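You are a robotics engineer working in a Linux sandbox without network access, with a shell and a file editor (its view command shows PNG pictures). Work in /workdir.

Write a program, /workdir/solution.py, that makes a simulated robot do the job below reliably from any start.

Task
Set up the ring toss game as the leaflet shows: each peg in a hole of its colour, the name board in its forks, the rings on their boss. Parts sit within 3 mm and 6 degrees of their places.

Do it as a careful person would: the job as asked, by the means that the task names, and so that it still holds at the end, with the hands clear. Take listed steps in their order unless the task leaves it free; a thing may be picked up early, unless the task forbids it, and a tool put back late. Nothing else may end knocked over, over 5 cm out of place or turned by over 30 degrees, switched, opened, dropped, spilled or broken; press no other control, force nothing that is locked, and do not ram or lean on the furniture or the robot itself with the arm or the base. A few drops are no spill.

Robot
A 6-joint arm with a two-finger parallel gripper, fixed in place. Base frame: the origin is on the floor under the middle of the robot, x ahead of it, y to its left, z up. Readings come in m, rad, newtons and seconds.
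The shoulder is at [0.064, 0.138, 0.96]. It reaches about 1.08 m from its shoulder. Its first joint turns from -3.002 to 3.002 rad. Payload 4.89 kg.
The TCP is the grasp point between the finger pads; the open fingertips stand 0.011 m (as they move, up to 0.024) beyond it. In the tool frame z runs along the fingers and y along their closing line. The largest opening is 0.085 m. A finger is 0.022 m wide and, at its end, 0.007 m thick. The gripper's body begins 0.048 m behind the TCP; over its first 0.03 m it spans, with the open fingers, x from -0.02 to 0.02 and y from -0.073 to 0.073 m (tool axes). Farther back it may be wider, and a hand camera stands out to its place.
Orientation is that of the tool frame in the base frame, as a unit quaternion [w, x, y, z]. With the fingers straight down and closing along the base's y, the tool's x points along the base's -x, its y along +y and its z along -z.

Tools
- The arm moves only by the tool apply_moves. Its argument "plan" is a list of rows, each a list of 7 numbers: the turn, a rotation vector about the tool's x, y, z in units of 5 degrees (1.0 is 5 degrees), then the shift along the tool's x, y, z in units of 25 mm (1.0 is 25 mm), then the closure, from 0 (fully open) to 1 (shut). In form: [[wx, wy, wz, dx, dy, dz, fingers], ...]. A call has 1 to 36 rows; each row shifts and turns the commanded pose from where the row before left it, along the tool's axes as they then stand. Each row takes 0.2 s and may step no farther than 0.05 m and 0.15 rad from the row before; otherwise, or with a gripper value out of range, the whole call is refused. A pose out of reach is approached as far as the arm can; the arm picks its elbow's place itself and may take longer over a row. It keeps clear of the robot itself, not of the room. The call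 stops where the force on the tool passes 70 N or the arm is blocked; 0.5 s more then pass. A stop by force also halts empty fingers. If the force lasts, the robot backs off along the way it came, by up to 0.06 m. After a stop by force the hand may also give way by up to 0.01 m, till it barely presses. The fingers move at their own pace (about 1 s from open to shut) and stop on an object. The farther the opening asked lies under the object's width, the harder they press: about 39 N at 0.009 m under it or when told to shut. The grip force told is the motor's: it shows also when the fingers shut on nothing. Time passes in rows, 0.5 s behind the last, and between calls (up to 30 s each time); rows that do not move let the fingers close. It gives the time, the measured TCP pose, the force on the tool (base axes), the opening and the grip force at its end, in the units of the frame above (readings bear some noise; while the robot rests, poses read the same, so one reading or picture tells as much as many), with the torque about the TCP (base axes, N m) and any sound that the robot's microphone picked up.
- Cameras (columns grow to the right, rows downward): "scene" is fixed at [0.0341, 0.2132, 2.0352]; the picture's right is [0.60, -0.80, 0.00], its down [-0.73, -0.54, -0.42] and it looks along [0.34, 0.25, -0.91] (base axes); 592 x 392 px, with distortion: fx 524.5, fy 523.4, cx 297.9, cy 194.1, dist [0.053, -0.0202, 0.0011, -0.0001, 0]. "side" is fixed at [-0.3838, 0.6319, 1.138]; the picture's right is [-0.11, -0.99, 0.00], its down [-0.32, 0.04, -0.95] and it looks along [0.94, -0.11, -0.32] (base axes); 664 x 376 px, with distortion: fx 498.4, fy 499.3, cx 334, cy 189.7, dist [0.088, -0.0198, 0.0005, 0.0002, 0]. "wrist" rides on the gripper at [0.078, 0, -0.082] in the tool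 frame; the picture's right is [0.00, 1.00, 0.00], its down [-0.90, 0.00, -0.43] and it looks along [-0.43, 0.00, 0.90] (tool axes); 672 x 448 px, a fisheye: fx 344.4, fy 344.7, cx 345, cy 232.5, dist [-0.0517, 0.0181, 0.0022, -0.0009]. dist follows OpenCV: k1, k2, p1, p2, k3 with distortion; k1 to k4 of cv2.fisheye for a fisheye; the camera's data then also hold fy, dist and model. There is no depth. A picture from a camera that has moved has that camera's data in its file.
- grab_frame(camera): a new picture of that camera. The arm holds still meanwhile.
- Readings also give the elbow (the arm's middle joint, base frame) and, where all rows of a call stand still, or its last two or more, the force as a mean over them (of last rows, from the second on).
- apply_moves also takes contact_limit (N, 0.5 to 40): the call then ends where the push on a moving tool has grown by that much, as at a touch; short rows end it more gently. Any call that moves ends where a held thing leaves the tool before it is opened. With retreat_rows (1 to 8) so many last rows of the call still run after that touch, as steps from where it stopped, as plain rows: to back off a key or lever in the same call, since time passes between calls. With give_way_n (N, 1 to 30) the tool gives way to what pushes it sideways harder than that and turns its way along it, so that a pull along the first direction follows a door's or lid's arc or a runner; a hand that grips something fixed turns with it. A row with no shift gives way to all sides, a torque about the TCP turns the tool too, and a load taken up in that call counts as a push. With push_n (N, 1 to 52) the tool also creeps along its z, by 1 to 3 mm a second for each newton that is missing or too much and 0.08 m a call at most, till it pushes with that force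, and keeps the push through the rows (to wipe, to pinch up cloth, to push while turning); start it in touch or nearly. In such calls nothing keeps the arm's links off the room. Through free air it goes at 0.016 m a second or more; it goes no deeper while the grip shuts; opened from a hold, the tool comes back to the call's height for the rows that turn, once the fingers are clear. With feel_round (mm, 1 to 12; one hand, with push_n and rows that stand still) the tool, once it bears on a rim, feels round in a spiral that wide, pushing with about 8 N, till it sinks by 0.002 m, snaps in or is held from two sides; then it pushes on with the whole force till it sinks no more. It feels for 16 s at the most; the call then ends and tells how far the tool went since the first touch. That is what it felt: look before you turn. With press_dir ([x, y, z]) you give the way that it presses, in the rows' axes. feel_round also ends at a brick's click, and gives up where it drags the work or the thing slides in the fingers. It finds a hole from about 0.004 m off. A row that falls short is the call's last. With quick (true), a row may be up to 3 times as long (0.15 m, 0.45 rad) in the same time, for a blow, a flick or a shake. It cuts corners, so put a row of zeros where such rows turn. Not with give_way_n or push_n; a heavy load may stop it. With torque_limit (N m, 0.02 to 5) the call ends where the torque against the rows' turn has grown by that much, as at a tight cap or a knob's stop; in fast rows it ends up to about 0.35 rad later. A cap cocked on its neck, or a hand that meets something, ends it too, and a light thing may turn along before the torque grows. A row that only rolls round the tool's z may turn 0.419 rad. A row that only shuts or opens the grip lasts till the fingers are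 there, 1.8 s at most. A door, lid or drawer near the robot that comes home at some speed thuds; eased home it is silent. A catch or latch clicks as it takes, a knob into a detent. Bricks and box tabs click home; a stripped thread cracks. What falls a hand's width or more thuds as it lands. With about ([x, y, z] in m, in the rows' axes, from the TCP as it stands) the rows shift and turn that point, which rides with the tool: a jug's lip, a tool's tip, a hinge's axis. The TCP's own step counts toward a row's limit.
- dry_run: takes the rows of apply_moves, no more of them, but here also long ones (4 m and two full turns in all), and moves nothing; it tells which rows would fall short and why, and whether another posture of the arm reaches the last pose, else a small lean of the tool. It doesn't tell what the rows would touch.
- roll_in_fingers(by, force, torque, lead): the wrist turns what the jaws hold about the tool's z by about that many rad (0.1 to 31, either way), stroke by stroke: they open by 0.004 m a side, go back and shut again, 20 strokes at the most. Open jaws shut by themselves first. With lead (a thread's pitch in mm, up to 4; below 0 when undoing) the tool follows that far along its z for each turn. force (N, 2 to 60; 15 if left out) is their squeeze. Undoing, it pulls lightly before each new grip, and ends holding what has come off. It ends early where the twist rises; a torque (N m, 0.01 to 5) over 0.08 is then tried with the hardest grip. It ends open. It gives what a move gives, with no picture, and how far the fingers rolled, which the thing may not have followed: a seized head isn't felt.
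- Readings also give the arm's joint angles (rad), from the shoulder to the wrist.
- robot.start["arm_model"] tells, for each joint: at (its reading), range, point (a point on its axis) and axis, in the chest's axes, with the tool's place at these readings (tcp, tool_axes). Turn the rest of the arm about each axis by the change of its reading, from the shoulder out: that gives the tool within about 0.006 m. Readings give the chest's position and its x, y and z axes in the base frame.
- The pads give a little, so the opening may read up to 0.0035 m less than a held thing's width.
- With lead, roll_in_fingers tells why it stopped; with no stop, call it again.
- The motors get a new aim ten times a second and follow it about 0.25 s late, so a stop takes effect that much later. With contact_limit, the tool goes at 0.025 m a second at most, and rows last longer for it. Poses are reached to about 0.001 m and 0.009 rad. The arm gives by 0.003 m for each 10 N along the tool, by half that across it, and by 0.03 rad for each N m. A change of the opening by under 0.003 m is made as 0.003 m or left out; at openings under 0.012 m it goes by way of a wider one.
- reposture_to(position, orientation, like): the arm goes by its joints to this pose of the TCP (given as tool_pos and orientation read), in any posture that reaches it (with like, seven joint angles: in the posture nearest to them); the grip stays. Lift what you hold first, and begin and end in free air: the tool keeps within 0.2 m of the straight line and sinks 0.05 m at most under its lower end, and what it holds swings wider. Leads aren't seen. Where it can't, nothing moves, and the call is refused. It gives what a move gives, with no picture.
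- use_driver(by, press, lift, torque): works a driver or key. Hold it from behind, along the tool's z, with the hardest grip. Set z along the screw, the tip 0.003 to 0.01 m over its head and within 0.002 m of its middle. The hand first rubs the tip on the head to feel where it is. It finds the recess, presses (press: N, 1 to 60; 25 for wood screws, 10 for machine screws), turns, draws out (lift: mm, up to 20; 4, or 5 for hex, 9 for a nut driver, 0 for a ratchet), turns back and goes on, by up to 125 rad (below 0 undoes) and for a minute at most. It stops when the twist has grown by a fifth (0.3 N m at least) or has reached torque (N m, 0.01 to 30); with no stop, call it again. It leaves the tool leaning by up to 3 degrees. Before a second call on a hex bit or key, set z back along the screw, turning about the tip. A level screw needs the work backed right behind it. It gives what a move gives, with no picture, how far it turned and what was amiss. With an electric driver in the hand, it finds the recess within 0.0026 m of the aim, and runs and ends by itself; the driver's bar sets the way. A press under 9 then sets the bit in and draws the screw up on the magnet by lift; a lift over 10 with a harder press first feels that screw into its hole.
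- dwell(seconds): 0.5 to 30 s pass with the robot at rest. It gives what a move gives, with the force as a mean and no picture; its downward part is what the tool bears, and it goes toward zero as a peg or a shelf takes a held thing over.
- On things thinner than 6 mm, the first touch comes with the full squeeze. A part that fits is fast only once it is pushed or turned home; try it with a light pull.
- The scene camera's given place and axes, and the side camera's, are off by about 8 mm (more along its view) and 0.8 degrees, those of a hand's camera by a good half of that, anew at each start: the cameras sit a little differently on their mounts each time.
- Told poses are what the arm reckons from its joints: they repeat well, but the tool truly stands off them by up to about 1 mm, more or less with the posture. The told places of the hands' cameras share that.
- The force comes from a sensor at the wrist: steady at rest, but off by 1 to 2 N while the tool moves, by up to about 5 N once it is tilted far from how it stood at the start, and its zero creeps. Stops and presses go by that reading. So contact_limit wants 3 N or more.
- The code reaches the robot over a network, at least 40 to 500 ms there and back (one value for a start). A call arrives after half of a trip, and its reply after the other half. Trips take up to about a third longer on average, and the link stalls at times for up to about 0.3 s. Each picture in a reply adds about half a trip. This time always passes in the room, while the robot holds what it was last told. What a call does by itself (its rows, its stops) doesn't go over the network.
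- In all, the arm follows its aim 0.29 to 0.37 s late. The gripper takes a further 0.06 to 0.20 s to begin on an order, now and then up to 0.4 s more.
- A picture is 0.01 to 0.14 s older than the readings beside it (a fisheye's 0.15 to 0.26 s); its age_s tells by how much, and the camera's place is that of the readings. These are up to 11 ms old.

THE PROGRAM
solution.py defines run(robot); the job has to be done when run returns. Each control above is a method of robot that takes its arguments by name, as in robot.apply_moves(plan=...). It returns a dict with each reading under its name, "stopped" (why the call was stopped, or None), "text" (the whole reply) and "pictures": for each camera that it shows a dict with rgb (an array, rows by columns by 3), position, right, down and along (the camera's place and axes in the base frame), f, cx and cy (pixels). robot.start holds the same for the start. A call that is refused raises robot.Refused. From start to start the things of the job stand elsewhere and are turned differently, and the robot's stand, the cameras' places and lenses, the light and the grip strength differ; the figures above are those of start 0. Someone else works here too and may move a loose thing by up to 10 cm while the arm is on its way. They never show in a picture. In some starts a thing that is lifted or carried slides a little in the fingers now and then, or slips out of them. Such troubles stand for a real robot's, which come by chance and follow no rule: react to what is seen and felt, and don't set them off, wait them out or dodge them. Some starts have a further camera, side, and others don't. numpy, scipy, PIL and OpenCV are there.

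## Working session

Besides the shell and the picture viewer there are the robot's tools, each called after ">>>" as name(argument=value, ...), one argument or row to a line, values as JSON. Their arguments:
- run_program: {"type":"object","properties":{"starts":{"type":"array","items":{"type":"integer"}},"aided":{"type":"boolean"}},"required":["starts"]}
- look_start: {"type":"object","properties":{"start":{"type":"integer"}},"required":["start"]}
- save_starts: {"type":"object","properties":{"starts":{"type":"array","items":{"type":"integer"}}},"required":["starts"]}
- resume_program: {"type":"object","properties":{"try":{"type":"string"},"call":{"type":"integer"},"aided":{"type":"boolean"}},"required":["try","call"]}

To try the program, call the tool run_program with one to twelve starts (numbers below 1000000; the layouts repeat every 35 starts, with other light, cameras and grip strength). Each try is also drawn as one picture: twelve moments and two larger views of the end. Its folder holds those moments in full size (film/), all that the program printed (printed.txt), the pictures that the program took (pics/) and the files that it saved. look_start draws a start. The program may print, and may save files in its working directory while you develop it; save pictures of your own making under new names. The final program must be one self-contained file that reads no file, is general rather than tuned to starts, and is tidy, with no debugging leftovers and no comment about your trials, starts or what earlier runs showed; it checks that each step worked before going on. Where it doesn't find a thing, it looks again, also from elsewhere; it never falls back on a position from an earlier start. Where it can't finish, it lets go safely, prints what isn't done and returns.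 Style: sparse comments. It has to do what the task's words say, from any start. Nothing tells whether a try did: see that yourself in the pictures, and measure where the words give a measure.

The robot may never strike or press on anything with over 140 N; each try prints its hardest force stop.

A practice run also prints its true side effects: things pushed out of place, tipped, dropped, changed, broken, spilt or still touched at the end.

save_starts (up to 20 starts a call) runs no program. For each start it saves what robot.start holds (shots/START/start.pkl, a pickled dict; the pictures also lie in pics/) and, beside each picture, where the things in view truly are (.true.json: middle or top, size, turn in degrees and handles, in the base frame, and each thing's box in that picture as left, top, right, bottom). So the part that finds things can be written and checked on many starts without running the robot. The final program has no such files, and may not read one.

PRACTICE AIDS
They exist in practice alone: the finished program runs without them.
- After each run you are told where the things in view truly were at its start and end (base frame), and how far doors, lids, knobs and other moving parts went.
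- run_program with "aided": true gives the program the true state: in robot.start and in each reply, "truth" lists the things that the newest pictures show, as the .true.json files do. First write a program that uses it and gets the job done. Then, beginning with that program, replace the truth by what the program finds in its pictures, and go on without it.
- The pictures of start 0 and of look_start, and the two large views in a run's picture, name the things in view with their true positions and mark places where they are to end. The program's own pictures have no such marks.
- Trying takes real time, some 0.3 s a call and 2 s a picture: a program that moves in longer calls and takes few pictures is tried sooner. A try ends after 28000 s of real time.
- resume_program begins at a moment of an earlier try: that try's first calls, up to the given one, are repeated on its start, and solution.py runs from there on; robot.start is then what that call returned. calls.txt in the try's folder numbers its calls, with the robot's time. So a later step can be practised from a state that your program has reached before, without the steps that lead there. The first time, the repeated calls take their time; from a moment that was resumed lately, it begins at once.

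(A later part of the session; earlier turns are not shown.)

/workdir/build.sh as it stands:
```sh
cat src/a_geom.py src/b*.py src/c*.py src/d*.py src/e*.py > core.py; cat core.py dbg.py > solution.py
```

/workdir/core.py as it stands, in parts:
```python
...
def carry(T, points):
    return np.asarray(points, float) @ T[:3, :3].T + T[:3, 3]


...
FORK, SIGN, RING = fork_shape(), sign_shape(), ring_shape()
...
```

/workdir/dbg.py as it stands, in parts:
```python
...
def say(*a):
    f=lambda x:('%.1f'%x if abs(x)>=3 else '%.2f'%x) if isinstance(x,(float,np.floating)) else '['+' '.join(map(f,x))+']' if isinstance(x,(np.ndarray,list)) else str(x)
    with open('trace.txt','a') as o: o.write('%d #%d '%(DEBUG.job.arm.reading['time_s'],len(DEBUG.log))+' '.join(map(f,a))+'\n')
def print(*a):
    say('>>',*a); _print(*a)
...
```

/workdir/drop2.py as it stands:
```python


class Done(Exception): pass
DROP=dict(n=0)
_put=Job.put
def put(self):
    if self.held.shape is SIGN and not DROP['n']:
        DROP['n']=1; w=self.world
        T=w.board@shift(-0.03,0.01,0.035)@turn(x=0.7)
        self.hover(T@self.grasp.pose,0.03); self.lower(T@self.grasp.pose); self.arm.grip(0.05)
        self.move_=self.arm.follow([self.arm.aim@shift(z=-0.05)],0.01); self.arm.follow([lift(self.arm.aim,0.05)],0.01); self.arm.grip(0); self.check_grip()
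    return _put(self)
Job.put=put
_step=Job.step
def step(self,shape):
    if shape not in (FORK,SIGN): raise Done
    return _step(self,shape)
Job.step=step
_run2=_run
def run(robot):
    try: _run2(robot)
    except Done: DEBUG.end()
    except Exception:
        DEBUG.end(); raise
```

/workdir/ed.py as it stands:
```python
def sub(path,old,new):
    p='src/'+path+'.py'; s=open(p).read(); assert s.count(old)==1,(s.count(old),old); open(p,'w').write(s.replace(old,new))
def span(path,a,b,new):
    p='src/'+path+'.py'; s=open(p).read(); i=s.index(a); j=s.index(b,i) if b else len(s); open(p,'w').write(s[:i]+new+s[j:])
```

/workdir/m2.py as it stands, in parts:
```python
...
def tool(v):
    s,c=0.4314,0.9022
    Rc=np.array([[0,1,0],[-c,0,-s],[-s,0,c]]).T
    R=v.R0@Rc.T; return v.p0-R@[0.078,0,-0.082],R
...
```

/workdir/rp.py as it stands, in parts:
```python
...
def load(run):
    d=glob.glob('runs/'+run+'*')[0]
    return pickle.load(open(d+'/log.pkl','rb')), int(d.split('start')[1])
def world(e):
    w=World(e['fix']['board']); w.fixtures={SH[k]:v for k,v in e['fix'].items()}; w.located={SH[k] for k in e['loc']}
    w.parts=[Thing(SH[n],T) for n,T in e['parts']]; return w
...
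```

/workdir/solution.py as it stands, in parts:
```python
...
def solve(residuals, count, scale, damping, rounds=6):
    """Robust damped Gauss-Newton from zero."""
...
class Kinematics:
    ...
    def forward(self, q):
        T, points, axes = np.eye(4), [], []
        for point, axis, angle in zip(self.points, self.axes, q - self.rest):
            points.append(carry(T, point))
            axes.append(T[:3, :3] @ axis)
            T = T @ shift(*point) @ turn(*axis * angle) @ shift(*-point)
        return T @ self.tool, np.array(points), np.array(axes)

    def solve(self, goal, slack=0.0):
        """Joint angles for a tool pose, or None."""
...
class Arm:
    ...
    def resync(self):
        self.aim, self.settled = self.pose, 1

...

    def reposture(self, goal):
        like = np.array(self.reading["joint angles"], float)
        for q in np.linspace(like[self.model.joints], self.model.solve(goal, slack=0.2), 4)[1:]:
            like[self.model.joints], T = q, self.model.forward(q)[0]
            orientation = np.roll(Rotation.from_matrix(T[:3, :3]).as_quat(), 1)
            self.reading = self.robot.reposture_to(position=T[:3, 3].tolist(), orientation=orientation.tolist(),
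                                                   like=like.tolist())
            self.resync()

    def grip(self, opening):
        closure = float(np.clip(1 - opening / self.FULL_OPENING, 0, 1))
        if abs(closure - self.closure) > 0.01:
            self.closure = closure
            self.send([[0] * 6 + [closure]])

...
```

>>> run_program(
  starts=[5],
  aided=true,
)

```text
start 5: the program ran to its end; ended at 48 s after 27 calls; force stops 0; side effects: none; picture: runs/022_start5/film.png
truly, at the start (base frame, m): ring toss board middle [0.297, 0.569, 0.754], turned -47.0 degrees; yellow peg middle [0.148, 0.75, 0.768], turned -45.0 degrees; blue peg middle [0.184, 0.785, 0.775], turned -45.0 degrees; red peg middle [0.129, 0.897, 0.752], turned 63.0 degrees; red peg middle [0.078, 0.75, 0.76], turned -45.0 degrees; yellow peg middle [0.113, 0.785, 0.768], turned -45.0 degrees; blue peg middle [0.148, 0.82, 0.775], turned -45.0 degrees; blue peg middle [0.113, 0.856, 0.775], turned -45.0 degrees; red peg middle [0.102, 0.67, 0.752], turned 8.0 degrees; yellow peg middle [0.078, 0.82, 0.768], turned -45.0 degrees; green fork post middle [0.509, 0.41, 0.766], turned -45.0 degrees; green fork post middle [0.58, 0.339, 0.766], turned -45.0 degrees; name board middle [0.598, 0.428, 0.758], turned -45.0 degrees; orange ring middle [0.434, 0.382, 0.734], turned -45.0 degrees; orange ring middle [0.493, 0.323, 0.734], turned -45.0 degrees; orange ring middle [0.552, 0.264, 0.734], turned -45.0 degrees
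truly, at the end (base frame, m): ring toss board middle [0.297, 0.569, 0.754], turned -47.0 degrees; yellow peg middle [0.148, 0.75, 0.768], turned -45.0 degrees; blue peg middle [0.184, 0.785, 0.775], turned -45.0 degrees; red peg middle [0.129, 0.897, 0.752], turned 63.0 degrees; red peg middle [0.078, 0.75, 0.76], turned -45.0 degrees; yellow peg middle [0.113, 0.785, 0.768], turned -45.0 degrees; blue peg middle [0.148, 0.82, 0.775], turned -45.0 degrees; blue peg middle [0.113, 0.856, 0.775], turned -45.0 degrees; red peg middle [0.102, 0.67, 0.752], turned 8.0 degrees; yellow peg middle [0.078, 0.82, 0.768], turned -45.0 degrees; green fork post middle [0.509, 0.41, 0.766], turned -45.0 degrees; green fork post middle [0.58, 0.339, 0.766], turned -45.0 degrees; name board middle [0.598, 0.428, 0.758], turned -45.0 degrees; orange ring middle [0.434, 0.382, 0.734], turned -45.0 degrees; orange ring middle [0.493, 0.323, 0.734], turned -45.0 degrees; orange ring middle [0.552, 0.264, 0.734], turned -45.0 degrees
[1.037 0.229 1.634 1.864 1.573 0.291]
[ 1.14300428  0.30489559  1.9421058   0.6760955  -1.96327926  1.5708726 ]
[ 1.14299994  0.30493536  1.94213594  0.67616208 -1.96327668 -1.57071878]
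ok  [1.06 0.24 1.7  1.63 0.87 0.55] -> [1.06 0.25 1.69 1.62 0.87 0.55] None
ok  [1.07 0.26 1.74 1.45 0.34 0.74] -> [1.08 0.26 1.74 1.45 0.34 0.74] None
ok  [1.08 0.26 1.76 1.39 0.16 0.8 ] -> [1.08 0.26 1.76 1.4  0.16 0.81] None
ok  [ 1.09  0.27  1.79  1.27 -0.2   0.93] -> [ 1.09  0.27  1.79  1.3  -0.19  0.96] None
ok  [ 1.1   0.27  1.82  1.15 -0.55  1.06] -> [ 1.1   0.28  1.82  1.16 -0.55  1.06] None
ok  [ 1.11  0.28  1.84  1.07 -0.79  1.14] -> [ 1.11  0.28  1.84  1.07 -0.78  1.14] None
ok  [ 1.12  0.29  1.88  0.91 -1.26  1.31] -> [ 1.12  0.29  1.88  0.92 -1.25  1.32] None
ok  [ 1.14  0.3   1.94  0.68 -1.96  1.57] -> [ 1.14  0.3   1.95  0.69 -1.96  1.57] None
ok  [ 1.11  0.28  1.84  1.07 -0.79  1.14] -> [ 1.11  0.28  1.84  1.07 -0.79  1.15] None
ok  [1.07 0.25 1.74 1.47 0.4  0.72] -> [1.07 0.26 1.74 1.46 0.39 0.71] None
ok  [1.04 0.23 1.63 1.86 1.57 0.29] -> [1.03 0.23 1.63 1.87 1.57 0.29] None
ok  [1.04 0.23 1.63 1.8  0.8  0.29] -> [1.04 0.23 1.63 1.79 0.8  0.29] None
ok  [1.04 0.23 1.63 1.8  0.3  0.29] -> [1.04 0.23 1.63 1.81 0.3  0.3 ] None
ok  [ 1.04  0.23  1.63  1.8  -0.3   0.29] -> [ 1.03  0.23  1.63  1.8  -0.29  0.29] None
ok  [ 1.04  0.23  1.63  1.8  -0.8   0.29] -> [ 1.04  0.23  1.63  1.8  -0.8   0.29] None
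ok  [1.04 0.23 1.63 1.8  0.8  0.29] -> [1.04 0.23 1.63 1.79 0.8  0.29] None
ok  [1.04 0.23 1.63 0.6  0.8  0.29] -> [1.04 0.22 1.64 0.6  0.8  0.29] None
ok  [1.04 0.23 1.63 0.6  0.3  0.29] -> [1.04 0.23 1.63 0.6  0.3  0.28] None
ok  [ 1.04  0.23  1.63  0.6  -0.3   0.29] -> [ 1.04  0.23  1.63  0.6  -0.3   0.29] None
ok  [ 1.04  0.23  1.63  0.6  -0.8   0.29] -> [ 1.03  0.23  1.63  0.59 -0.79  0.29] None
ok  [1.04 0.23 1.63 0.6  0.8  0.29] -> [1.04 0.23 1.63 0.6  0.8  0.29] None
ok  [1.04 0.23 1.63 0.   0.8  0.29] -> [1.03 0.22 1.64 0.   0.8  0.3 ] None
ok  [1.04 0.23 1.63 0.   0.3  0.29] -> [1.04 0.23 1.64 0.   0.3  0.29] None
ok  [ 1.04  0.23  1.63  0.   -0.3   0.29] -> [ 1.04  0.23  1.63 -0.   -0.3   0.29] None
ok  [ 1.04  0.23  1.63  0.   -0.8   0.29] -> [ 1.04  0.23  1.63  0.   -0.8   0.29] None
ok  [1.04 0.23 1.63 0.   0.8  0.29] -> [1.04 0.23 1.64 0.   0.8  0.29] None
```

```bash
cd /workdir && grep -c reposture runs/017_start18/calls.txt; cat > e17.py <<'E'
from ed import *
span('c_arm','    def reposture(self, goal):','    def grip(self','''    def reposture(self, goal):
        """Goes to the pose by its joints, in short steps, none of which ends with the wrist straight."""
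        like = np.array(self.reading["joint angles"], float)
        steps = np.linspace(like[self.model.joints], self.model.solve(goal, slack=0.2), 11)[1:]
        for q in steps[np.abs(steps[:, 4]) > 0.12]:
            like[self.model.joints], T = q, self.model.forward(q)[0]
            orientation = np.roll(Rotation.from_matrix(T[:3, :3]).as_quat(), 1)
            self.reading = self.robot.reposture_to(position=T[:3, 3].tolist(), orientation=orientation.tolist(),
                                                   like=like.tolist())
            self.resync()
            say("   step", q, np.array(self.reading["joint angles"]))

''')
E
python e17.py; sh build.sh; cat drop2.py >> solution.py
```

```text
0
```

>>> run_program(
  starts=[5],
  aided=true,
)

```text
start 5: the program ran to its end; ended at 387 s after 165 calls; force stops 0; side effects: none; picture: runs/023_start5/film.png
truly, at the start (base frame, m): ring toss board middle [0.297, 0.569, 0.754], turned -47.0 degrees; yellow peg middle [0.148, 0.75, 0.768], turned -45.0 degrees; blue peg middle [0.184, 0.785, 0.775], turned -45.0 degrees; red peg middle [0.129, 0.897, 0.752], turned 63.0 degrees; red peg middle [0.078, 0.75, 0.76], turned -45.0 degrees; yellow peg middle [0.113, 0.785, 0.768], turned -45.0 degrees; blue peg middle [0.148, 0.82, 0.775], turned -45.0 degrees; blue peg middle [0.113, 0.856, 0.775], turned -45.0 degrees; red peg middle [0.102, 0.67, 0.752], turned 8.0 degrees; yellow peg middle [0.078, 0.82, 0.768], turned -45.0 degrees; green fork post middle [0.509, 0.41, 0.766], turned -45.0 degrees; green fork post middle [0.58, 0.339, 0.766], turned -45.0 degrees; name board middle [0.598, 0.428, 0.758], turned -45.0 degrees; orange ring middle [0.434, 0.382, 0.734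], turned -45.0 degrees; orange ring middle [0.493, 0.323, 0.734], turned -45.0 degrees; orange ring middle [0.552, 0.264, 0.734], turned -45.0 degrees
truly, at the end (base frame, m): ring toss board middle [0.297, 0.569, 0.754], turned -47.0 degrees; yellow peg middle [0.148, 0.75, 0.768], turned -45.0 degrees; blue peg middle [0.184, 0.785, 0.775], turned -45.0 degrees; red peg middle [0.129, 0.897, 0.752], turned 63.0 degrees; red peg middle [0.078, 0.75, 0.76], turned -45.0 degrees; yellow peg middle [0.113, 0.785, 0.768], turned -45.0 degrees; blue peg middle [0.148, 0.82, 0.775], turned -45.0 degrees; blue peg middle [0.113, 0.856, 0.775], turned -45.0 degrees; red peg middle [0.102, 0.67, 0.752], turned 8.0 degrees; yellow peg middle [0.078, 0.82, 0.768], turned -45.0 degrees; green fork post middle [0.409, 0.613, 0.767], turned -47.0 degrees; green fork post middle [0.299, 0.73, 0.767], turned -47.0 degrees; name board middle [0.355, 0.671, 0.798], turned 133.0 degrees; orange ring middle [0.434, 0.382, 0.734], turned -45.0 degrees; orange ring middle [0.493, 0.323, 0.734], turned -45.0 degrees; orange ring middle [0.552, 0.264, 0.734], turned -45.0 degrees
Trying again: a name board slipped out of the fingers.
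real 426s cpu 38s pics 51
```

```bash
cd /workdir && grep -A60 "slipped" runs/023_start5/trace.txt | grep -v "step \[" | cut -c1-170
```

```text
241 #34 >> Trying again: a name board slipped out of the fingers.
259 #38 search [2 1 3 3 3 3]
281 #42 take name board 60.0 76.0 89.9 0.19 2.22 0.42
294 #43   confirm 263 0.94
301 #44   confirm 406 0.80
305 #44   load 1.82
305 #45 put slots 90.0 5.5
321 #45   flipped None [1.15 0.27 0.00 1.99 0.69 -1.96 -1.57] 60.0
330 #46   touch slots 0.36
353 #46   flipped None [1.03 0.23 0.00 1.64 1.86 1.57 0.27] 69.9
386 #51 >> real 426s cpu 38s pics 51
```

View /workdir/runs/023_start5/film.png

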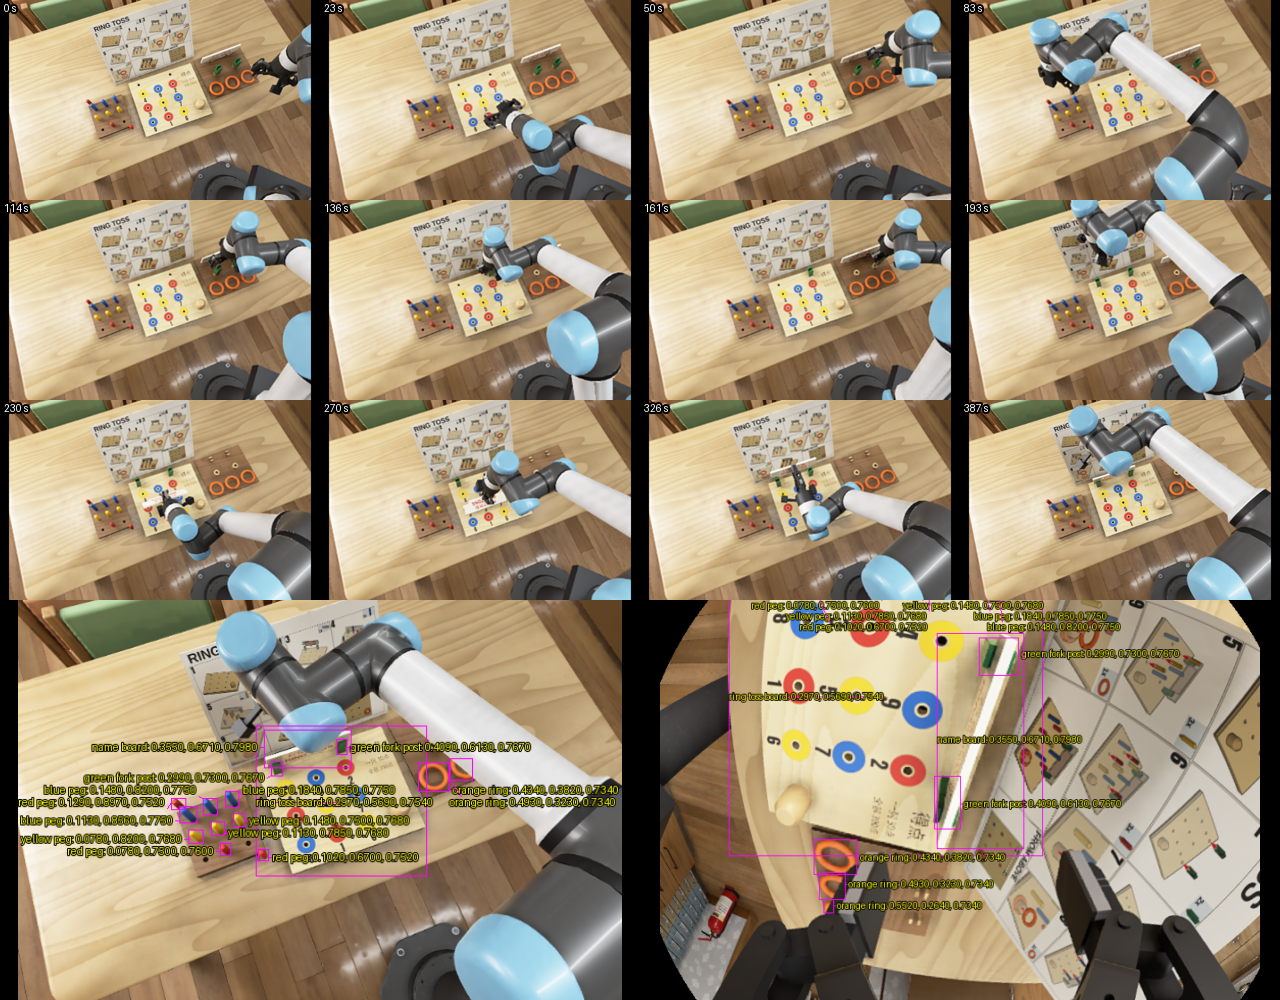

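```bash
cd /workdir && python - <<'E'
from ed import *
sub('c_arm','''            say("   step", q, np.array(self.reading["joint angles"]))
''','')
E
sh build.sh && cp -r src src_v23
```

```text
(no output)
```

>>> run_program(
  starts=[41,42,46,47,51,54,58,59,61,63,65,67],
  aided=true,
)

```text
start 41: the program ran to its end; ended at 979 s after 416 calls; force stops 0; side effects: none; picture: runs/024_start41/film.png
truly, at the start (base frame, m): ring toss board middle [0.384, 0.616, 0.754], turned -47.0 degrees; yellow peg middle [0.262, 0.791, 0.768], turned -45.0 degrees; blue peg middle [0.298, 0.826, 0.775], turned -45.0 degrees; red peg middle [0.227, 0.755, 0.76], turned -45.0 degrees; red peg middle [0.118, 0.768, 0.728], turned -46.0 degrees; yellow peg middle [0.227, 0.826, 0.768], turned -45.0 degrees; blue peg middle [0.262, 0.861, 0.775], turned -45.0 degrees; blue peg middle [0.227, 0.897, 0.775], turned -45.0 degrees; red peg middle [0.096, 0.817, 0.752], turned 108.0 degrees; yellow peg middle [0.192, 0.861, 0.768], turned -45.0 degrees; green fork post middle [0.595, 0.469, 0.765], turned -55.0 degrees; green fork post middle [0.686, 0.375, 0.766], turned -45.0 degrees; name board middle [0.704, 0.463, 0.758], turned -45.0 degrees; orange ring middle [0.54, 0.417, 0.734], turned -45.0 degrees; orange ring middle [0.599, 0.359, 0.734], turned -45.0 degrees; orange ring middle [0.658, 0.3, 0.734], turned -45.0 degrees
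truly, at the end (base frame, m): ring toss board middle [0.384, 0.616, 0.754], turned -47.0 degrees; yellow peg middle [0.352, 0.531, 0.77], turned -85.0 degrees; blue peg middle [0.25, 0.641, 0.777], turned -68.0 degrees; red peg middle [0.457, 0.628, 0.762], turned -62.0 degrees; red peg middle [0.301, 0.586, 0.762], turned 73.0 degrees; yellow peg middle [0.354, 0.635, 0.77], turned -73.0 degrees; blue peg middle [0.405, 0.579, 0.777], turned -72.0 degrees; blue peg middle [0.406, 0.684, 0.777], turned -53.0 degrees; red peg middle [0.303, 0.69, 0.762], turned 134.0 degrees; yellow peg middle [0.356, 0.738, 0.77], turned -68.0 degrees; green fork post middle [0.498, 0.659, 0.767], turned -47.0 degrees; green fork post middle [0.388, 0.776, 0.767], turned -47.0 degrees; name board middle [0.443, 0.717, 0.798], turned -47.0 degrees; orange ring middle [0.405, 0.475, 0.75], turned 25.0 degrees; orange ring middle [0.406, 0.476, 0.762], turned 21.0 degrees; orange ring middle [0.405, 0.473, 0.774], turned 0.0 degrees
Trying again: a blue peg was moved.
Trying again: a blue peg was moved.
The game is set up.
real 1125s cpu 51s pics 137

start 42: the program ran to its end; ended at 917 s after 411 calls; force stops 0; side effects: none; picture: runs/024_start42/film.png
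truly, at the start (base frame, m): ring toss board middle [0.506, 0.571, 0.754], turned -46.0 degrees; yellow peg middle [0.361, 0.75, 0.768], turned -45.0 degrees; blue peg middle [0.396, 0.785, 0.775], turned -45.0 degrees; red peg middle [0.291, 0.636, 0.752], turned -75.0 degrees; red peg middle [0.277, 0.898, 0.728], turned -134.0 degrees; yellow peg middle [0.325, 0.785, 0.768], turned -45.0 degrees; blue peg middle [0.361, 0.82, 0.775], turned -45.0 degrees; blue peg middle [0.325, 0.856, 0.775], turned -45.0 degrees; red peg middle [0.325, 0.713, 0.76], turned 84.0 degrees; yellow peg middle [0.29, 0.82, 0.768], turned -45.0 degrees; green fork post middle [0.688, 0.422, 0.765], turned -45.0 degrees; green fork post middle [0.792, 0.339, 0.766], turned -45.0 degrees; name board middle [0.81, 0.428, 0.758], turned -45.0 degrees; orange ring middle [0.646, 0.382, 0.734], turned -45.0 degrees; orange ring middle [0.705, 0.323, 0.734], turned -45.0 degrees; orange ring middle [0.764, 0.264, 0.734], turned -45.0 degrees
truly, at the end (base frame, m): ring toss board middle [0.506, 0.571, 0.754], turned -46.0 degrees; yellow peg middle [0.474, 0.694, 0.77], turned -72.0 degrees; blue peg middle [0.371, 0.594, 0.777], turned -76.0 degrees; red peg middle [0.423, 0.644, 0.762], turned -86.0 degrees; red peg middle [0.578, 0.585, 0.762], turned -103.0 degrees; yellow peg middle [0.474, 0.59, 0.77], turned -84.0 degrees; blue peg middle [0.526, 0.639, 0.777], turned -77.0 degrees; blue peg middle [0.525, 0.535, 0.777], turned -78.0 degrees; red peg middle [0.422, 0.54, 0.762], turned 74.0 degrees; yellow peg middle [0.474, 0.486, 0.77], turned -72.0 degrees; green fork post middle [0.618, 0.616, 0.767], turned -46.0 degrees; green fork post middle [0.507, 0.732, 0.767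], turned -46.0 degrees; name board middle [0.563, 0.674, 0.798], turned -46.0 degrees; orange ring middle [0.53, 0.431, 0.75], turned -37.0 degrees; orange ring middle [0.53, 0.431, 0.762], turned -26.0 degrees; orange ring middle [0.53, 0.433, 0.774], turned -58.0 degrees
The game is set up.
real 1057s cpu 61s pics 137

start 46: the program ran to its end; ended at 1068 s after 426 calls; force stops 0; side effects: none; picture: runs/024_start46/film.png
truly, at the start (base frame, m): ring toss board middle [0.502, 0.573, 0.754], turned -45.0 degrees; yellow peg middle [0.348, 0.763, 0.768], turned -51.0 degrees; blue peg middle [0.387, 0.794, 0.775], turned -51.0 degrees; red peg middle [0.337, 0.677, 0.752], turned 46.0 degrees; red peg middle [0.375, 0.714, 0.728], turned -9.0 degrees; yellow peg middle [0.316, 0.801, 0.768], turned -51.0 degrees; blue peg middle [0.355, 0.833, 0.775], turned -51.0 degrees; blue peg middle [0.324, 0.872, 0.775], turned -51.0 degrees; red peg middle [0.246, 0.809, 0.76], turned -51.0 degrees; yellow peg middle [0.285, 0.84, 0.768], turned -51.0 degrees; green fork post middle [0.692, 0.424, 0.765], turned -111.0 degrees; green fork post middle [0.792, 0.339, 0.766], turned -45.0 degrees; name board middle [0.81, 0.428, 0.758], turned -45.0 degrees; orange ring middle [0.646, 0.382, 0.734], turned -45.0 degrees; orange ring middle [0.705, 0.323, 0.734], turned -45.0 degrees; orange ring middle [0.764, 0.264, 0.734], turned -45.0 degrees
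truly, at the end (base frame, m): ring toss board middle [0.502, 0.573, 0.754], turned -45.0 degrees; yellow peg middle [0.468, 0.694, 0.77], turned -71.0 degrees; blue peg middle [0.367, 0.592, 0.777], turned -73.0 degrees; red peg middle [0.417, 0.643, 0.762], turned 8.0 degrees; red peg middle [0.574, 0.588, 0.762], turned -104.0 degrees; yellow peg middle [0.472, 0.486, 0.77], turned -86.0 degrees; blue peg middle [0.523, 0.538, 0.777], turned -88.0 degrees; blue peg middle [0.521, 0.641, 0.777], turned -61.0 degrees; red peg middle [0.419, 0.539, 0.762], turned -63.0 degrees; yellow peg middle [0.471, 0.591, 0.77], turned -57.0 degrees; green fork post middle [0.613, 0.62, 0.767], turned -45.0 degrees; green fork post middle [0.5, 0.733, 0.767], turned -45.0 degrees; name board middle [0.556, 0.677, 0.798], turned -45.0 degrees; orange ring middle [0.529, 0.433, 0.75], turned -36.0 degrees; orange ring middle [0.53, 0.433, 0.762], turned -33.0 degrees; orange ring middle [0.529, 0.433, 0.774], turned -53.0 degrees
Trying again: a yellow peg was moved.
The game is set up.
real 1212s cpu 72s pics 141

start 47: the program ran to its end; ended at 879 s after 379 calls; force stops 0; side effects: none; picture: runs/024_start47/film.png
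truly, at the start (base frame, m): ring toss board middle [0.357, 0.634, 0.754], turned -48.0 degrees; yellow peg middle [0.219, 0.82, 0.768], turned -45.0 degrees; blue peg middle [0.255, 0.856, 0.775], turned -45.0 degrees; red peg middle [0.112, 0.802, 0.752], turned -177.0 degrees; red peg middle [0.182, 0.734, 0.752], turned 48.0 degrees; yellow peg middle [0.184, 0.856, 0.768], turned -45.0 degrees; blue peg middle [0.219, 0.891, 0.775], turned -45.0 degrees; blue peg middle [0.184, 0.926, 0.775], turned -45.0 degrees; red peg middle [0.079, 0.833, 0.752], turned 116.0 degrees; yellow peg middle [0.148, 0.891, 0.768], turned -45.0 degrees; green fork post middle [0.567, 0.513, 0.765], turned 106.0 degrees; green fork post middle [0.651, 0.41, 0.766], turned -45.0 degrees; name board middle [0.668, 0.499, 0.758], turned -45.0 degrees; orange ring middle [0.505, 0.453, 0.734], turned -45.0 degrees; orange ring middle [0.564, 0.394, 0.734], turned -45.0 degrees; orange ring middle [0.622, 0.335, 0.734], turned -45.0 degrees
truly, at the end (base frame, m): ring toss board middle [0.357, 0.634, 0.754], turned -48.0 degrees; yellow peg middle [0.326, 0.653, 0.77], turned -67.0 degrees; blue peg middle [0.223, 0.661, 0.777], turned -67.0 degrees; red peg middle [0.273, 0.605, 0.762], turned 156.0 degrees; red peg middle [0.276, 0.709, 0.762], turned 35.0 degrees; yellow peg middle [0.324, 0.55, 0.77], turned -82.0 degrees; blue peg middle [0.377, 0.598, 0.777], turned -77.0 degrees; blue peg middle [0.38, 0.701, 0.777], turned -57.0 degrees; red peg middle [0.43, 0.646, 0.762], turned 90.0 degrees; yellow peg middle [0.33, 0.757, 0.77], turned -68.0 degrees; green fork post middle [0.47, 0.676, 0.767], turned 132.0 degrees; green fork post middle [0.363, 0.795, 0.767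], turned -48.0 degrees; name board middle [0.417, 0.736, 0.798], turned -48.0 degrees; orange ring middle [0.378, 0.492, 0.75], turned -58.0 degrees; orange ring middle [0.378, 0.493, 0.762], turned 31.0 degrees; orange ring middle [0.378, 0.493, 0.774], turned -8.0 degrees
The game is set up.
real 1001s cpu 48s pics 127

start 51: the program ran to its end; ended at 875 s after 378 calls; force stops 0; side effects: none; picture: runs/024_start51/film.png
truly, at the start (base frame, m): ring toss board middle [0.431, 0.644, 0.754], turned -45.0 degrees; yellow peg middle [0.29, 0.82, 0.768], turned -45.0 degrees; blue peg middle [0.325, 0.856, 0.775], turned -45.0 degrees; red peg middle [0.365, 0.872, 0.752], turned 171.0 degrees; red peg middle [0.148, 0.873, 0.752], turned 89.0 degrees; yellow peg middle [0.254, 0.856, 0.768], turned -45.0 degrees; blue peg middle [0.29, 0.891, 0.775], turned -45.0 degrees; blue peg middle [0.254, 0.926, 0.775], turned -45.0 degrees; red peg middle [0.295, 0.769, 0.752], turned 45.0 degrees; yellow peg middle [0.219, 0.891, 0.768], turned -45.0 degrees; green fork post middle [0.624, 0.514, 0.765], turned -47.0 degrees; green fork post middle [0.721, 0.41, 0.766], turned -45.0 degrees; name board middle [0.739, 0.499, 0.758], turned -45.0 degrees; orange ring middle [0.575, 0.453, 0.734], turned -45.0 degrees; orange ring middle [0.634, 0.394, 0.734], turned -45.0 degrees; orange ring middle [0.693, 0.335, 0.734], turned -45.0 degrees
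truly, at the end (base frame, m): ring toss board middle [0.431, 0.644, 0.754], turned -45.0 degrees; yellow peg middle [0.401, 0.557, 0.77], turned -75.0 degrees; blue peg middle [0.45, 0.712, 0.777], turned 14.0 degrees; red peg middle [0.346, 0.715, 0.762], turned -175.0 degrees; red peg middle [0.349, 0.611, 0.762], turned 67.0 degrees; yellow peg middle [0.399, 0.661, 0.77], turned -84.0 degrees; blue peg middle [0.452, 0.609, 0.777], turned -70.0 degrees; blue peg middle [0.295, 0.664, 0.777], turned -42.0 degrees; red peg middle [0.503, 0.659, 0.762], turned 53.0 degrees; yellow peg middle [0.397, 0.765, 0.77], turned -64.0 degrees; green fork post middle [0.543, 0.691, 0.767], turned -45.0 degrees; green fork post middle [0.43, 0.804, 0.767], turned -45.0 degrees; name board middle [0.487, 0.747, 0.798], turned -45.0 degrees; orange ring middle [0.458, 0.504, 0.75], turned 34.0 degrees; orange ring middle [0.459, 0.504, 0.762], turned 28.0 degrees; orange ring middle [0.458, 0.504, 0.774], turned 2.0 degrees
The game is set up.
real 1014s cpu 52s pics 127

start 54: the program ran to its end; ended at 968 s after 408 calls; force stops 0; side effects: none; picture: runs/024_start54/film.png
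truly, at the start (base frame, m): ring toss board middle [0.393, 0.6, 0.754], turned -48.0 degrees; yellow peg middle [0.254, 0.785, 0.768], turned -45.0 degrees; blue peg middle [0.29, 0.82, 0.775], turned -45.0 degrees; red peg middle [0.188, 0.915, 0.752], turned 166.0 degrees; red peg middle [0.327, 0.776, 0.742], turned 39.0 degrees; yellow peg middle [0.219, 0.82, 0.768], turned -45.0 degrees; blue peg middle [0.254, 0.856, 0.775], turned -45.0 degrees; blue peg middle [0.219, 0.891, 0.775], turned -45.0 degrees; red peg middle [0.128, 0.748, 0.728], turned -45.0 degrees; yellow peg middle [0.184, 0.856, 0.768], turned -45.0 degrees; green fork post middle [0.568, 0.478, 0.765], turned 125.0 degrees; green fork post middle [0.686, 0.375, 0.766], turned -45.0 degrees; name board middle [0.703, 0.463, 0.758], turned -45.0 degrees; orange ring middle [0.54, 0.417, 0.734], turned -45.0 degrees; orange ring middle [0.599, 0.359, 0.734], turned -45.0 degrees; orange ring middle [0.658, 0.3, 0.734], turned -45.0 degrees
truly, at the end (base frame, m): ring toss board middle [0.393, 0.6, 0.754], turned -48.0 degrees; yellow peg middle [0.358, 0.516, 0.77], turned -76.0 degrees; blue peg middle [0.259, 0.628, 0.777], turned -65.0 degrees; red peg middle [0.466, 0.612, 0.762], turned 144.0 degrees; red peg middle [0.309, 0.572, 0.762], turned 127.0 degrees; yellow peg middle [0.362, 0.62, 0.77], turned -81.0 degrees; blue peg middle [0.412, 0.564, 0.777], turned -76.0 degrees; blue peg middle [0.416, 0.667, 0.777], turned -56.0 degrees; red peg middle [0.313, 0.676, 0.762], turned 131.0 degrees; yellow peg middle [0.366, 0.723, 0.77], turned -66.0 degrees; green fork post middle [0.506, 0.64, 0.767], turned 131.0 degrees; green fork post middle [0.4, 0.76, 0.767], turned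 -48.0 degrees; name board middle [0.453, 0.7, 0.798], turned -48.0 degrees; orange ring middle [0.411, 0.458, 0.75], turned 28.0 degrees; orange ring middle [0.412, 0.458, 0.762], turned 40.0 degrees; orange ring middle [0.411, 0.458, 0.774], turned -7.0 degrees
Trying again: a ring was moved.
The game is set up.
real 1105s cpu 57s pics 135

start 58: the program ran to its end; ended at 1038 s after 391 calls; force stops 0; side effects: none; picture: runs/024_start58/film.png
truly, at the start (base frame, m): ring toss board middle [0.31, 0.59, 0.754], turned -48.0 degrees; yellow peg middle [0.184, 0.785, 0.768], turned -45.0 degrees; blue peg middle [0.219, 0.82, 0.775], turned -45.0 degrees; red peg middle [0.179, 0.702, 0.745], turned 160.0 degrees; red peg middle [0.113, 0.785, 0.76], turned -45.0 degrees; yellow peg middle [0.148, 0.82, 0.768], turned -45.0 degrees; blue peg middle [0.184, 0.856, 0.775], turned -45.0 degrees; blue peg middle [0.148, 0.891, 0.775], turned -45.0 degrees; red peg middle [0.053, 0.851, 0.752], turned -89.0 degrees; yellow peg middle [0.113, 0.856, 0.768], turned -45.0 degrees; green fork post middle [0.513, 0.467, 0.765], turned -113.0 degrees; green fork post middle [0.615, 0.375, 0.766], turned -45.0 degrees; name board middle [0.633, 0.463, 0.758], turned -45.0 degrees; orange ring middle [0.469, 0.417, 0.734], turned -45.0 degrees; orange ring middle [0.528, 0.359, 0.734], turned -45.0 degrees; orange ring middle [0.587, 0.3, 0.734], turned -45.0 degrees
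truly, at the end (base frame, m): ring toss board middle [0.31, 0.59, 0.754], turned -48.0 degrees; yellow peg middle [0.279, 0.609, 0.77], turned -61.0 degrees; blue peg middle [0.329, 0.554, 0.777], turned -74.0 degrees; red peg middle [0.382, 0.602, 0.762], turned -46.0 degrees; red peg middle [0.226, 0.561, 0.762], turned -63.0 degrees; yellow peg middle [0.276, 0.505, 0.77], turned -60.0 degrees; blue peg middle [0.175, 0.618, 0.777], turned -72.0 degrees; blue peg middle [0.332, 0.658, 0.777], turned -78.0 degrees; red peg middle [0.229, 0.665, 0.762], turned -103.0 degrees; yellow peg middle [0.282, 0.713, 0.77], turned -78.0 degrees; green fork post middle [0.315, 0.75, 0.767], turned -48.0 degrees; green fork post middle [0.423, 0.632, 0.767], turned -48.0 degrees; name board middle [0.37, 0.691, 0.798], turned -48.0 degrees; orange ring middle [0.33, 0.449, 0.75], turned -60.0 degrees; orange ring middle [0.33, 0.449, 0.762], turned 24.0 degrees; orange ring middle [0.33, 0.45, 0.774], turned -8.0 degrees
The game is set up.
real 1176s cpu 50s pics 129

start 59: the program ran to its end; ended at 1003 s after 409 calls; force stops 0; side effects: none; picture: runs/024_start59/film.png
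truly, at the start (base frame, m): ring toss board middle [0.362, 0.567, 0.754], turned -47.0 degrees; yellow peg middle [0.254, 0.785, 0.768], turned -45.0 degrees; blue peg middle [0.29, 0.82, 0.775], turned -45.0 degrees; red peg middle [0.191, 0.723, 0.752], turned 101.0 degrees; red peg middle [0.184, 0.785, 0.76], turned -45.0 degrees; yellow peg middle [0.219, 0.82, 0.768], turned -45.0 degrees; blue peg middle [0.254, 0.856, 0.775], turned -45.0 degrees; blue peg middle [0.219, 0.891, 0.775], turned -45.0 degrees; red peg middle [0.333, 0.781, 0.741], turned 159.0 degrees; yellow peg middle [0.184, 0.856, 0.768], turned -45.0 degrees; green fork post middle [0.615, 0.446, 0.766], turned -45.0 degrees; green fork post middle [0.686, 0.375, 0.766], turned -45.0 degrees; name board middle [0.703, 0.463, 0.758], turned -45.0 degrees; orange ring middle [0.54, 0.417, 0.734], turned -45.0 degrees; orange ring middle [0.599, 0.359, 0.734], turned -45.0 degrees; orange ring middle [0.658, 0.3, 0.734], turned -45.0 degrees
truly, at the end (base frame, m): ring toss board middle [0.362, 0.567, 0.754], turned -47.0 degrees; yellow peg middle [0.329, 0.483, 0.77], turned -84.0 degrees; blue peg middle [0.381, 0.531, 0.777], turned -74.0 degrees; red peg middle [0.434, 0.58, 0.762], turned 72.0 degrees; red peg middle [0.28, 0.641, 0.762], turned -56.0 degrees; yellow peg middle [0.331, 0.586, 0.77], turned -71.0 degrees; blue peg middle [0.227, 0.593, 0.777], turned -61.0 degrees; blue peg middle [0.384, 0.635, 0.777], turned -75.0 degrees; red peg middle [0.277, 0.537, 0.762], turned -129.0 degrees; yellow peg middle [0.333, 0.69, 0.77], turned -67.0 degrees; green fork post middle [0.475, 0.61, 0.767], turned -47.0 degrees; green fork post middle [0.367, 0.728, 0.767],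 turned -47.0 degrees; name board middle [0.421, 0.669, 0.798], turned -47.0 degrees; orange ring middle [0.382, 0.427, 0.75], turned 24.0 degrees; orange ring middle [0.382, 0.425, 0.762], turned 44.0 degrees; orange ring middle [0.382, 0.427, 0.774], turned -14.0 degrees
Trying again: a ring was moved.
Trying again: a ring was moved.
The game is set up.
real 1157s cpu 60s pics 137

start 61: the program ran to its end; ended at 1099 s after 455 calls; force stops 0; side effects: none; picture: runs/024_start61/film.png
truly, at the start (base frame, m): ring toss board middle [0.327, 0.536, 0.754], turned -42.0 degrees; yellow peg middle [0.219, 0.75, 0.768], turned -45.0 degrees; blue peg middle [0.255, 0.785, 0.775], turned -45.0 degrees; red peg middle [0.259, 0.878, 0.728], turned -35.0 degrees; red peg middle [0.236, 0.688, 0.745], turned 158.0 degrees; yellow peg middle [0.184, 0.785, 0.768], turned -45.0 degrees; blue peg middle [0.219, 0.82, 0.775], turned -45.0 degrees; blue peg middle [0.184, 0.856, 0.775], turned -45.0 degrees; red peg middle [0.129, 0.715, 0.752], turned 3.0 degrees; yellow peg middle [0.148, 0.82, 0.768], turned -45.0 degrees; green fork post middle [0.58, 0.41, 0.766], turned -45.0 degrees; green fork post middle [0.651, 0.339, 0.766], turned -45.0 degrees; name board middle [0.668, 0.428, 0.758], turned -45.0 degrees; orange ring middle [0.505, 0.382, 0.734], turned -45.0 degrees; orange ring middle [0.564, 0.323, 0.734], turned -45.0 degrees; orange ring middle [0.622, 0.264, 0.734], turned -45.0 degrees
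truly, at the end (base frame, m): ring toss board middle [0.327, 0.536, 0.754], turned -42.0 degrees; yellow peg middle [0.302, 0.448, 0.77], turned -70.0 degrees; blue peg middle [0.19, 0.548, 0.777], turned -63.0 degrees; red peg middle [0.246, 0.498, 0.762], turned 18.0 degrees; red peg middle [0.238, 0.602, 0.762], turned 141.0 degrees; yellow peg middle [0.294, 0.552, 0.77], turned -72.0 degrees; blue peg middle [0.341, 0.605, 0.777], turned -81.0 degrees; blue peg middle [0.35, 0.502, 0.777], turned -60.0 degrees; red peg middle [0.398, 0.555, 0.762], turned -11.0 degrees; yellow peg middle [0.286, 0.656, 0.77], turned -60.0 degrees; green fork post middle [0.435, 0.588, 0.767], turned -42.0 degrees; green fork post middle [0.315, 0.696, 0.767], turned -42.0 degrees; name board middle [0.375, 0.642, 0.798], turned -42.0 degrees; orange ring middle [0.362, 0.398, 0.75], turned 28.0 degrees; orange ring middle [0.36, 0.398, 0.762], turned 36.0 degrees; orange ring middle [0.36, 0.398, 0.774], turned -1.0 degrees
Trying again: a red peg was moved.
Trying again: something is in the way of a ring.
The game is set up.
real 1268s cpu 76s pics 150

start 63: the program ran to its end; ended at 939 s after 425 calls; force stops 0; side effects: none; picture: runs/024_start63/film.png
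truly, at the start (base frame, m): ring toss board middle [0.328, 0.622, 0.754], turned -41.0 degrees; yellow peg middle [0.205, 0.836, 0.768], turned -50.0 degrees; blue peg middle [0.243, 0.868, 0.775], turned -50.0 degrees; red peg middle [0.167, 0.804, 0.76], turned -50.0 degrees; red peg middle [0.135, 0.842, 0.76], turned -50.0 degrees; yellow peg middle [0.173, 0.874, 0.768], turned -50.0 degrees; blue peg middle [0.211, 0.906, 0.775], turned -50.0 degrees; blue peg middle [0.179, 0.945, 0.775], turned -50.0 degrees; red peg middle [0.103, 0.88, 0.76], turned -50.0 degrees; yellow peg middle [0.141, 0.912, 0.768], turned -50.0 degrees; green fork post middle [0.455, 0.348, 0.757], turned 50.0 degrees; green fork post middle [0.65, 0.41, 0.766], turned -45.0 degrees; name board middle [0.668, 0.499, 0.758], turned -45.0 degrees; orange ring middle [0.505, 0.453, 0.734], turned -45.0 degrees; orange ring middle [0.563, 0.394, 0.734], turned -45.0 degrees; orange ring middle [0.622, 0.335, 0.734], turned -45.0 degrees
truly, at the end (base frame, m): ring toss board middle [0.328, 0.622, 0.754], turned -41.0 degrees; yellow peg middle [0.304, 0.534, 0.77], turned -71.0 degrees; blue peg middle [0.352, 0.589, 0.777], turned -71.0 degrees; red peg middle [0.399, 0.643, 0.762], turned -70.0 degrees; red peg middle [0.239, 0.687, 0.762], turned -64.0 degrees; yellow peg middle [0.295, 0.637, 0.77], turned -89.0 degrees; blue peg middle [0.191, 0.633, 0.777], turned -74.0 degrees; blue peg middle [0.342, 0.691, 0.777], turned -45.0 degrees; red peg middle [0.248, 0.584, 0.762], turned -56.0 degrees; yellow peg middle [0.286, 0.741, 0.77], turned -63.0 degrees; green fork post middle [0.315, 0.782, 0.767], turned 139.0 degrees; green fork post middle [0.435, 0.676, 0.767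], turned -41.0 degrees; name board middle [0.375, 0.729, 0.798], turned -41.0 degrees; orange ring middle [0.365, 0.485, 0.75], turned -55.0 degrees; orange ring middle [0.365, 0.484, 0.762], turned 35.0 degrees; orange ring middle [0.364, 0.484, 0.774], turned 1.0 degrees
Trying again: a blue peg was moved.
Trying again: a blue peg was moved.
Trying again: a yellow peg was moved.
Trying again: a yellow peg was moved.
The game is set up.
real 1102s cpu 58s pics 143

start 65: the program ran to its end; ended at 1213 s after 555 calls; force stops 0; side effects: none; picture: runs/024_start65/film.png
truly, at the start (base frame, m): ring toss board middle [0.355, 0.564, 0.754], turned -46.0 degrees; yellow peg middle [0.219, 0.75, 0.768], turned -45.0 degrees; blue peg middle [0.254, 0.785, 0.775], turned -45.0 degrees; red peg middle [0.065, 0.832, 0.728], turned -132.0 degrees; red peg middle [0.181, 0.662, 0.752], turned -127.0 degrees; yellow peg middle [0.184, 0.785, 0.768], turned -45.0 degrees; blue peg middle [0.219, 0.82, 0.775], turned -45.0 degrees; blue peg middle [0.184, 0.856, 0.775], turned -45.0 degrees; red peg middle [0.113, 0.785, 0.76], turned -45.0 degrees; yellow peg middle [0.148, 0.82, 0.768], turned -45.0 degrees; green fork post middle [0.554, 0.442, 0.765], turned -175.0 degrees; green fork post middle [0.65, 0.34, 0.766], turned -45.0 degrees; name board middle [0.668, 0.428, 0.758], turned -45.0 degrees; orange ring middle [0.505, 0.382, 0.734], turned -45.0 degrees; orange ring middle [0.564, 0.323, 0.734], turned -45.0 degrees; orange ring middle [0.622, 0.265, 0.734], turned -45.0 degrees
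truly, at the end (base frame, m): ring toss board middle [0.355, 0.564, 0.754], turned -46.0 degrees; yellow peg middle [0.324, 0.479, 0.77], turned -93.0 degrees; blue peg middle [0.22, 0.586, 0.777], turned -47.0 degrees; red peg middle [0.272, 0.533, 0.762], turned -17.0 degrees; red peg middle [0.428, 0.578, 0.762], turned -163.0 degrees; yellow peg middle [0.323, 0.583, 0.77], turned -76.0 degrees; blue peg middle [0.376, 0.529, 0.777], turned -95.0 degrees; blue peg middle [0.376, 0.632, 0.777], turned -88.0 degrees; red peg middle [0.271, 0.636, 0.762], turned -63.0 degrees; yellow peg middle [0.323, 0.686, 0.77], turned -61.0 degrees; green fork post middle [0.467, 0.609, 0.767], turned 133.0 degrees; green fork post middle [0.356, 0.725, 0.767], turned -46.0 degrees; name board middle [0.412, 0.666, 0.798], turned -46.0 degrees; orange ring middle [0.38, 0.424, 0.75], turned -55.0 degrees; orange ring middle [0.38, 0.424, 0.762], turned 29.0 degrees; orange ring middle [0.379, 0.423, 0.774], turned 62.0 degrees
Trying again: a name board was moved.
Trying again: a blue peg was moved.
Trying again: a blue peg was moved.
Trying again: a blue peg was moved.
Trying again: a yellow peg was moved.
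Trying again: a yellow peg was moved.
Trying again: a red peg was moved.
Trying again: a ring slipped out of the fingers.
The game is set up.
real 1412s cpu 71s pics 192

start 67: the program ran to its end; ended at 866 s after 380 calls; force stops 0; side effects: none; picture: runs/024_start67/film.png
truly, at the start (base frame, m): ring toss board middle [0.452, 0.515, 0.754], turned -45.0 degrees; yellow peg middle [0.325, 0.714, 0.768], turned -45.0 degrees; blue peg middle [0.361, 0.75, 0.775], turned -45.0 degrees; red peg middle [0.363, 0.803, 0.752], turned 132.0 degrees; red peg middle [0.255, 0.714, 0.76], turned -45.0 degrees; yellow peg middle [0.29, 0.75, 0.768], turned -45.0 degrees; blue peg middle [0.325, 0.785, 0.775], turned -45.0 degrees; blue peg middle [0.29, 0.82, 0.775], turned -45.0 degrees; red peg middle [0.32, 0.844, 0.752], turned 30.0 degrees; yellow peg middle [0.255, 0.785, 0.768], turned -45.0 degrees; green fork post middle [0.686, 0.375, 0.766], turned -45.0 degrees; green fork post middle [0.757, 0.304, 0.766], turned -45.0 degrees; name board middle [0.774, 0.392, 0.758], turned -45.0 degrees; orange ring middle [0.611, 0.346, 0.734], turned -45.0 degrees; orange ring middle [0.67, 0.288, 0.734], turned -45.0 degrees; orange ring middle [0.728, 0.229, 0.734], turned -45.0 degrees
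truly, at the end (base frame, m): ring toss board middle [0.452, 0.515, 0.754], turned -45.0 degrees; yellow peg middle [0.417, 0.637, 0.77], turned -82.0 degrees; blue peg middle [0.474, 0.48, 0.777], turned -84.0 degrees; red peg middle [0.369, 0.481, 0.762], turned 109.0 degrees; red peg middle [0.367, 0.585, 0.762], turned -57.0 degrees; yellow peg middle [0.423, 0.429, 0.77], turned -96.0 degrees; blue peg middle [0.316, 0.534, 0.777], turned -72.0 degrees; blue peg middle [0.47, 0.584, 0.777], turned -53.0 degrees; red peg middle [0.524, 0.531, 0.762], turned 6.0 degrees; yellow peg middle [0.42, 0.533, 0.77], turned -53.0 degrees; green fork post middle [0.563, 0.563, 0.767], turned -45.0 degrees; green fork post middle [0.449, 0.676, 0.767], turned -45.0 degrees; name board middle [0.506, 0.62, 0.798], turned -45.0 degrees; orange ring middle [0.481, 0.376, 0.75], turned -29.0 degrees; orange ring middle [0.481, 0.376, 0.762], turned -25.0 degrees; orange ring middle [0.48, 0.375, 0.774], turned -55.0 degrees
The game is set up.
real 1018s cpu 52s pics 127
```

```bash
cd /workdir && export OMP_NUM_THREADS=1 && cat > t48.py <<'E'
from rp import *
import re
loads={}; conf={}
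for d in sorted(glob.glob('runs/%s_*'%sys.argv[1])):
    L=pickle.load(open(d+'/log.pkl','rb')); T=open(d+'/trace.txt').read().splitlines(); name=None
    for k,l in enumerate(T):
        w=l.split()
        if w[2]=='take': name=w[3]; stage=0
        if w[2]=='load': loads.setdefault(name,[]).append(float(w[3]))
        if w[2]=='confirm': conf.setdefault((name,stage),[]).append(float(w[4])); stage+=1
        if '>> Trying' in l:
            i=int(w[1][1:])-1; e=L[i]; W=world(e); tool=e['tool']
            ps=[p for p in W.parts if name in p.shape.name]; msg=''
            if ps and e['truth']:
                p=min(ps,key=lambda p:np.linalg.norm((p.middle-tool[:3,3])[:2])); mid=carry(p.pose,(0,0,p.shape.length/2 if p.shape.length else 0.006 if p.shape is RING else 0.03))
                c=[np.array(x['centre']) for x in e['truth'] if name in x['name']]
                if c: msg='off %s'%(min([x-mid for x in c],key=np.linalg.norm)*1000).round(1)
            print(d[9:],i,'stage',stage,' '.join(T[k-1].split()[2:]),'|',' '.join(w[5:]),msg)
for k,v in loads.items(): print('load',k,np.percentile(v,[0,50,95,100]).round(2))
for k,v in sorted(conf.items()): print('confirm',k,np.percentile(v,[0,5,20,50]).round(2))
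E
python t48.py 024; grep -h "felt\|stopped\|in hand" runs/024_*/trace.txt | cut -c1-110 | awk '{print $3}' | sort | uniq -c
```

```text
start41 48 stage 2 confirm 118 0.45 | a blue peg was moved. off [-0.8 -0.7 -1.5]
start41 58 stage 2 confirm 140 0.42 | a blue peg was moved. off [-0.3 -0.1 -1.5]
start46 75 stage 2 confirm 109 0.44 | a yellow peg was moved. off [-0.2 -0.5  0.3]
start54 115 stage 2 confirm 181 0.41 | a ring was moved. off [0.4 0.5 0.2]
start59 113 stage 2 confirm 196 0.42 | a ring was moved. off [-0.1  1.6  0.3]
start59 123 stage 2 confirm 197 0.39 | a ring was moved. off [0.4 1.5 0.3]
start61 100 stage 2 confirm 94 0.34 | a red peg was moved. off [ 0.7  0.2 -0.3]
start61 134 stage 1 confirm 118 0.97 | something is in the way of a ring. off [ 0.1 -1.1 -0.3]
start63 48 stage 2 confirm 137 0.44 | a blue peg was moved. off [-0.8 -1.   0.1]
start63 58 stage 2 confirm 136 0.41 | a blue peg was moved. off [-0.2 -0.5  0.1]
start63 77 stage 2 confirm 105 0.45 | a yellow peg was moved. off [-0.4 -0.5  0.6]
start63 87 stage 2 confirm 121 0.37 | a yellow peg was moved. off [-0.3 -0.9  0.6]
start65 33 stage 2 confirm 207 0.30 | a name board was moved. off [-0.5  0.4  1. ]
start65 46 stage 2 confirm 118 0.43 | a blue peg was moved. off [-0.6 -0.3 -0.2]
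start65 56 stage 2 confirm 119 0.31 | a blue peg was moved. off [-0.1 -0.3 -0.2]
start65 72 stage 2 confirm 120 0.40 | a blue peg was moved. off [ 0.5  0.4 -0.2]
start65 97 stage 2 confirm 109 0.43 | a yellow peg was moved. off [-0.4  0.3  0.3]
start65 113 stage 2 confirm 110 0.32 | a yellow peg was moved. off [-0.6  1.   0.3]
start65 126 stage 2 confirm 90 0.44 | a red peg was moved. off [-0.4  0.6 -0.2]
start65 172 stage 2 put place 0.11 0.69 | a ring slipped out of the fingers. off [ 0.5  0.9 -0.2]
load fork [-1.02  0.6   1.05  1.17]
load name [0.45 0.86 1.42 1.47]
load blue [-0.01  0.56  1.16  1.51]
load yellow [-0.19  0.49  1.31  1.58]
load red [-1.02  0.54  1.    1.41]
load ring [-0.21  0.53  0.91  1.51]
confirm ('blue', 0) [0.57 0.59 0.7  0.86]
confirm ('blue', 1) [0.23 0.37 0.44 0.67]
confirm ('fork', 0) [0.55 0.63 0.77 0.86]
confirm ('fork', 1) [0.5  0.55 0.63 0.76]
confirm ('name', 0) [0.82 0.85 0.87 0.97]
confirm ('name', 1) [0.23 0.27 0.6  0.92]
confirm ('red', 0) [0.65 0.79 0.84 0.92]
confirm ('red', 1) [0.34 0.54 0.64 0.78]
confirm ('ring', 0) [0.77 0.79 0.93 0.97]
confirm ('ring', 1) [0.39 0.41 0.51 0.68]
confirm ('yellow', 0) [0.6  0.74 0.85 0.91]
confirm ('yellow', 1) [0.28 0.37 0.49 0.71]
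      5 in
```

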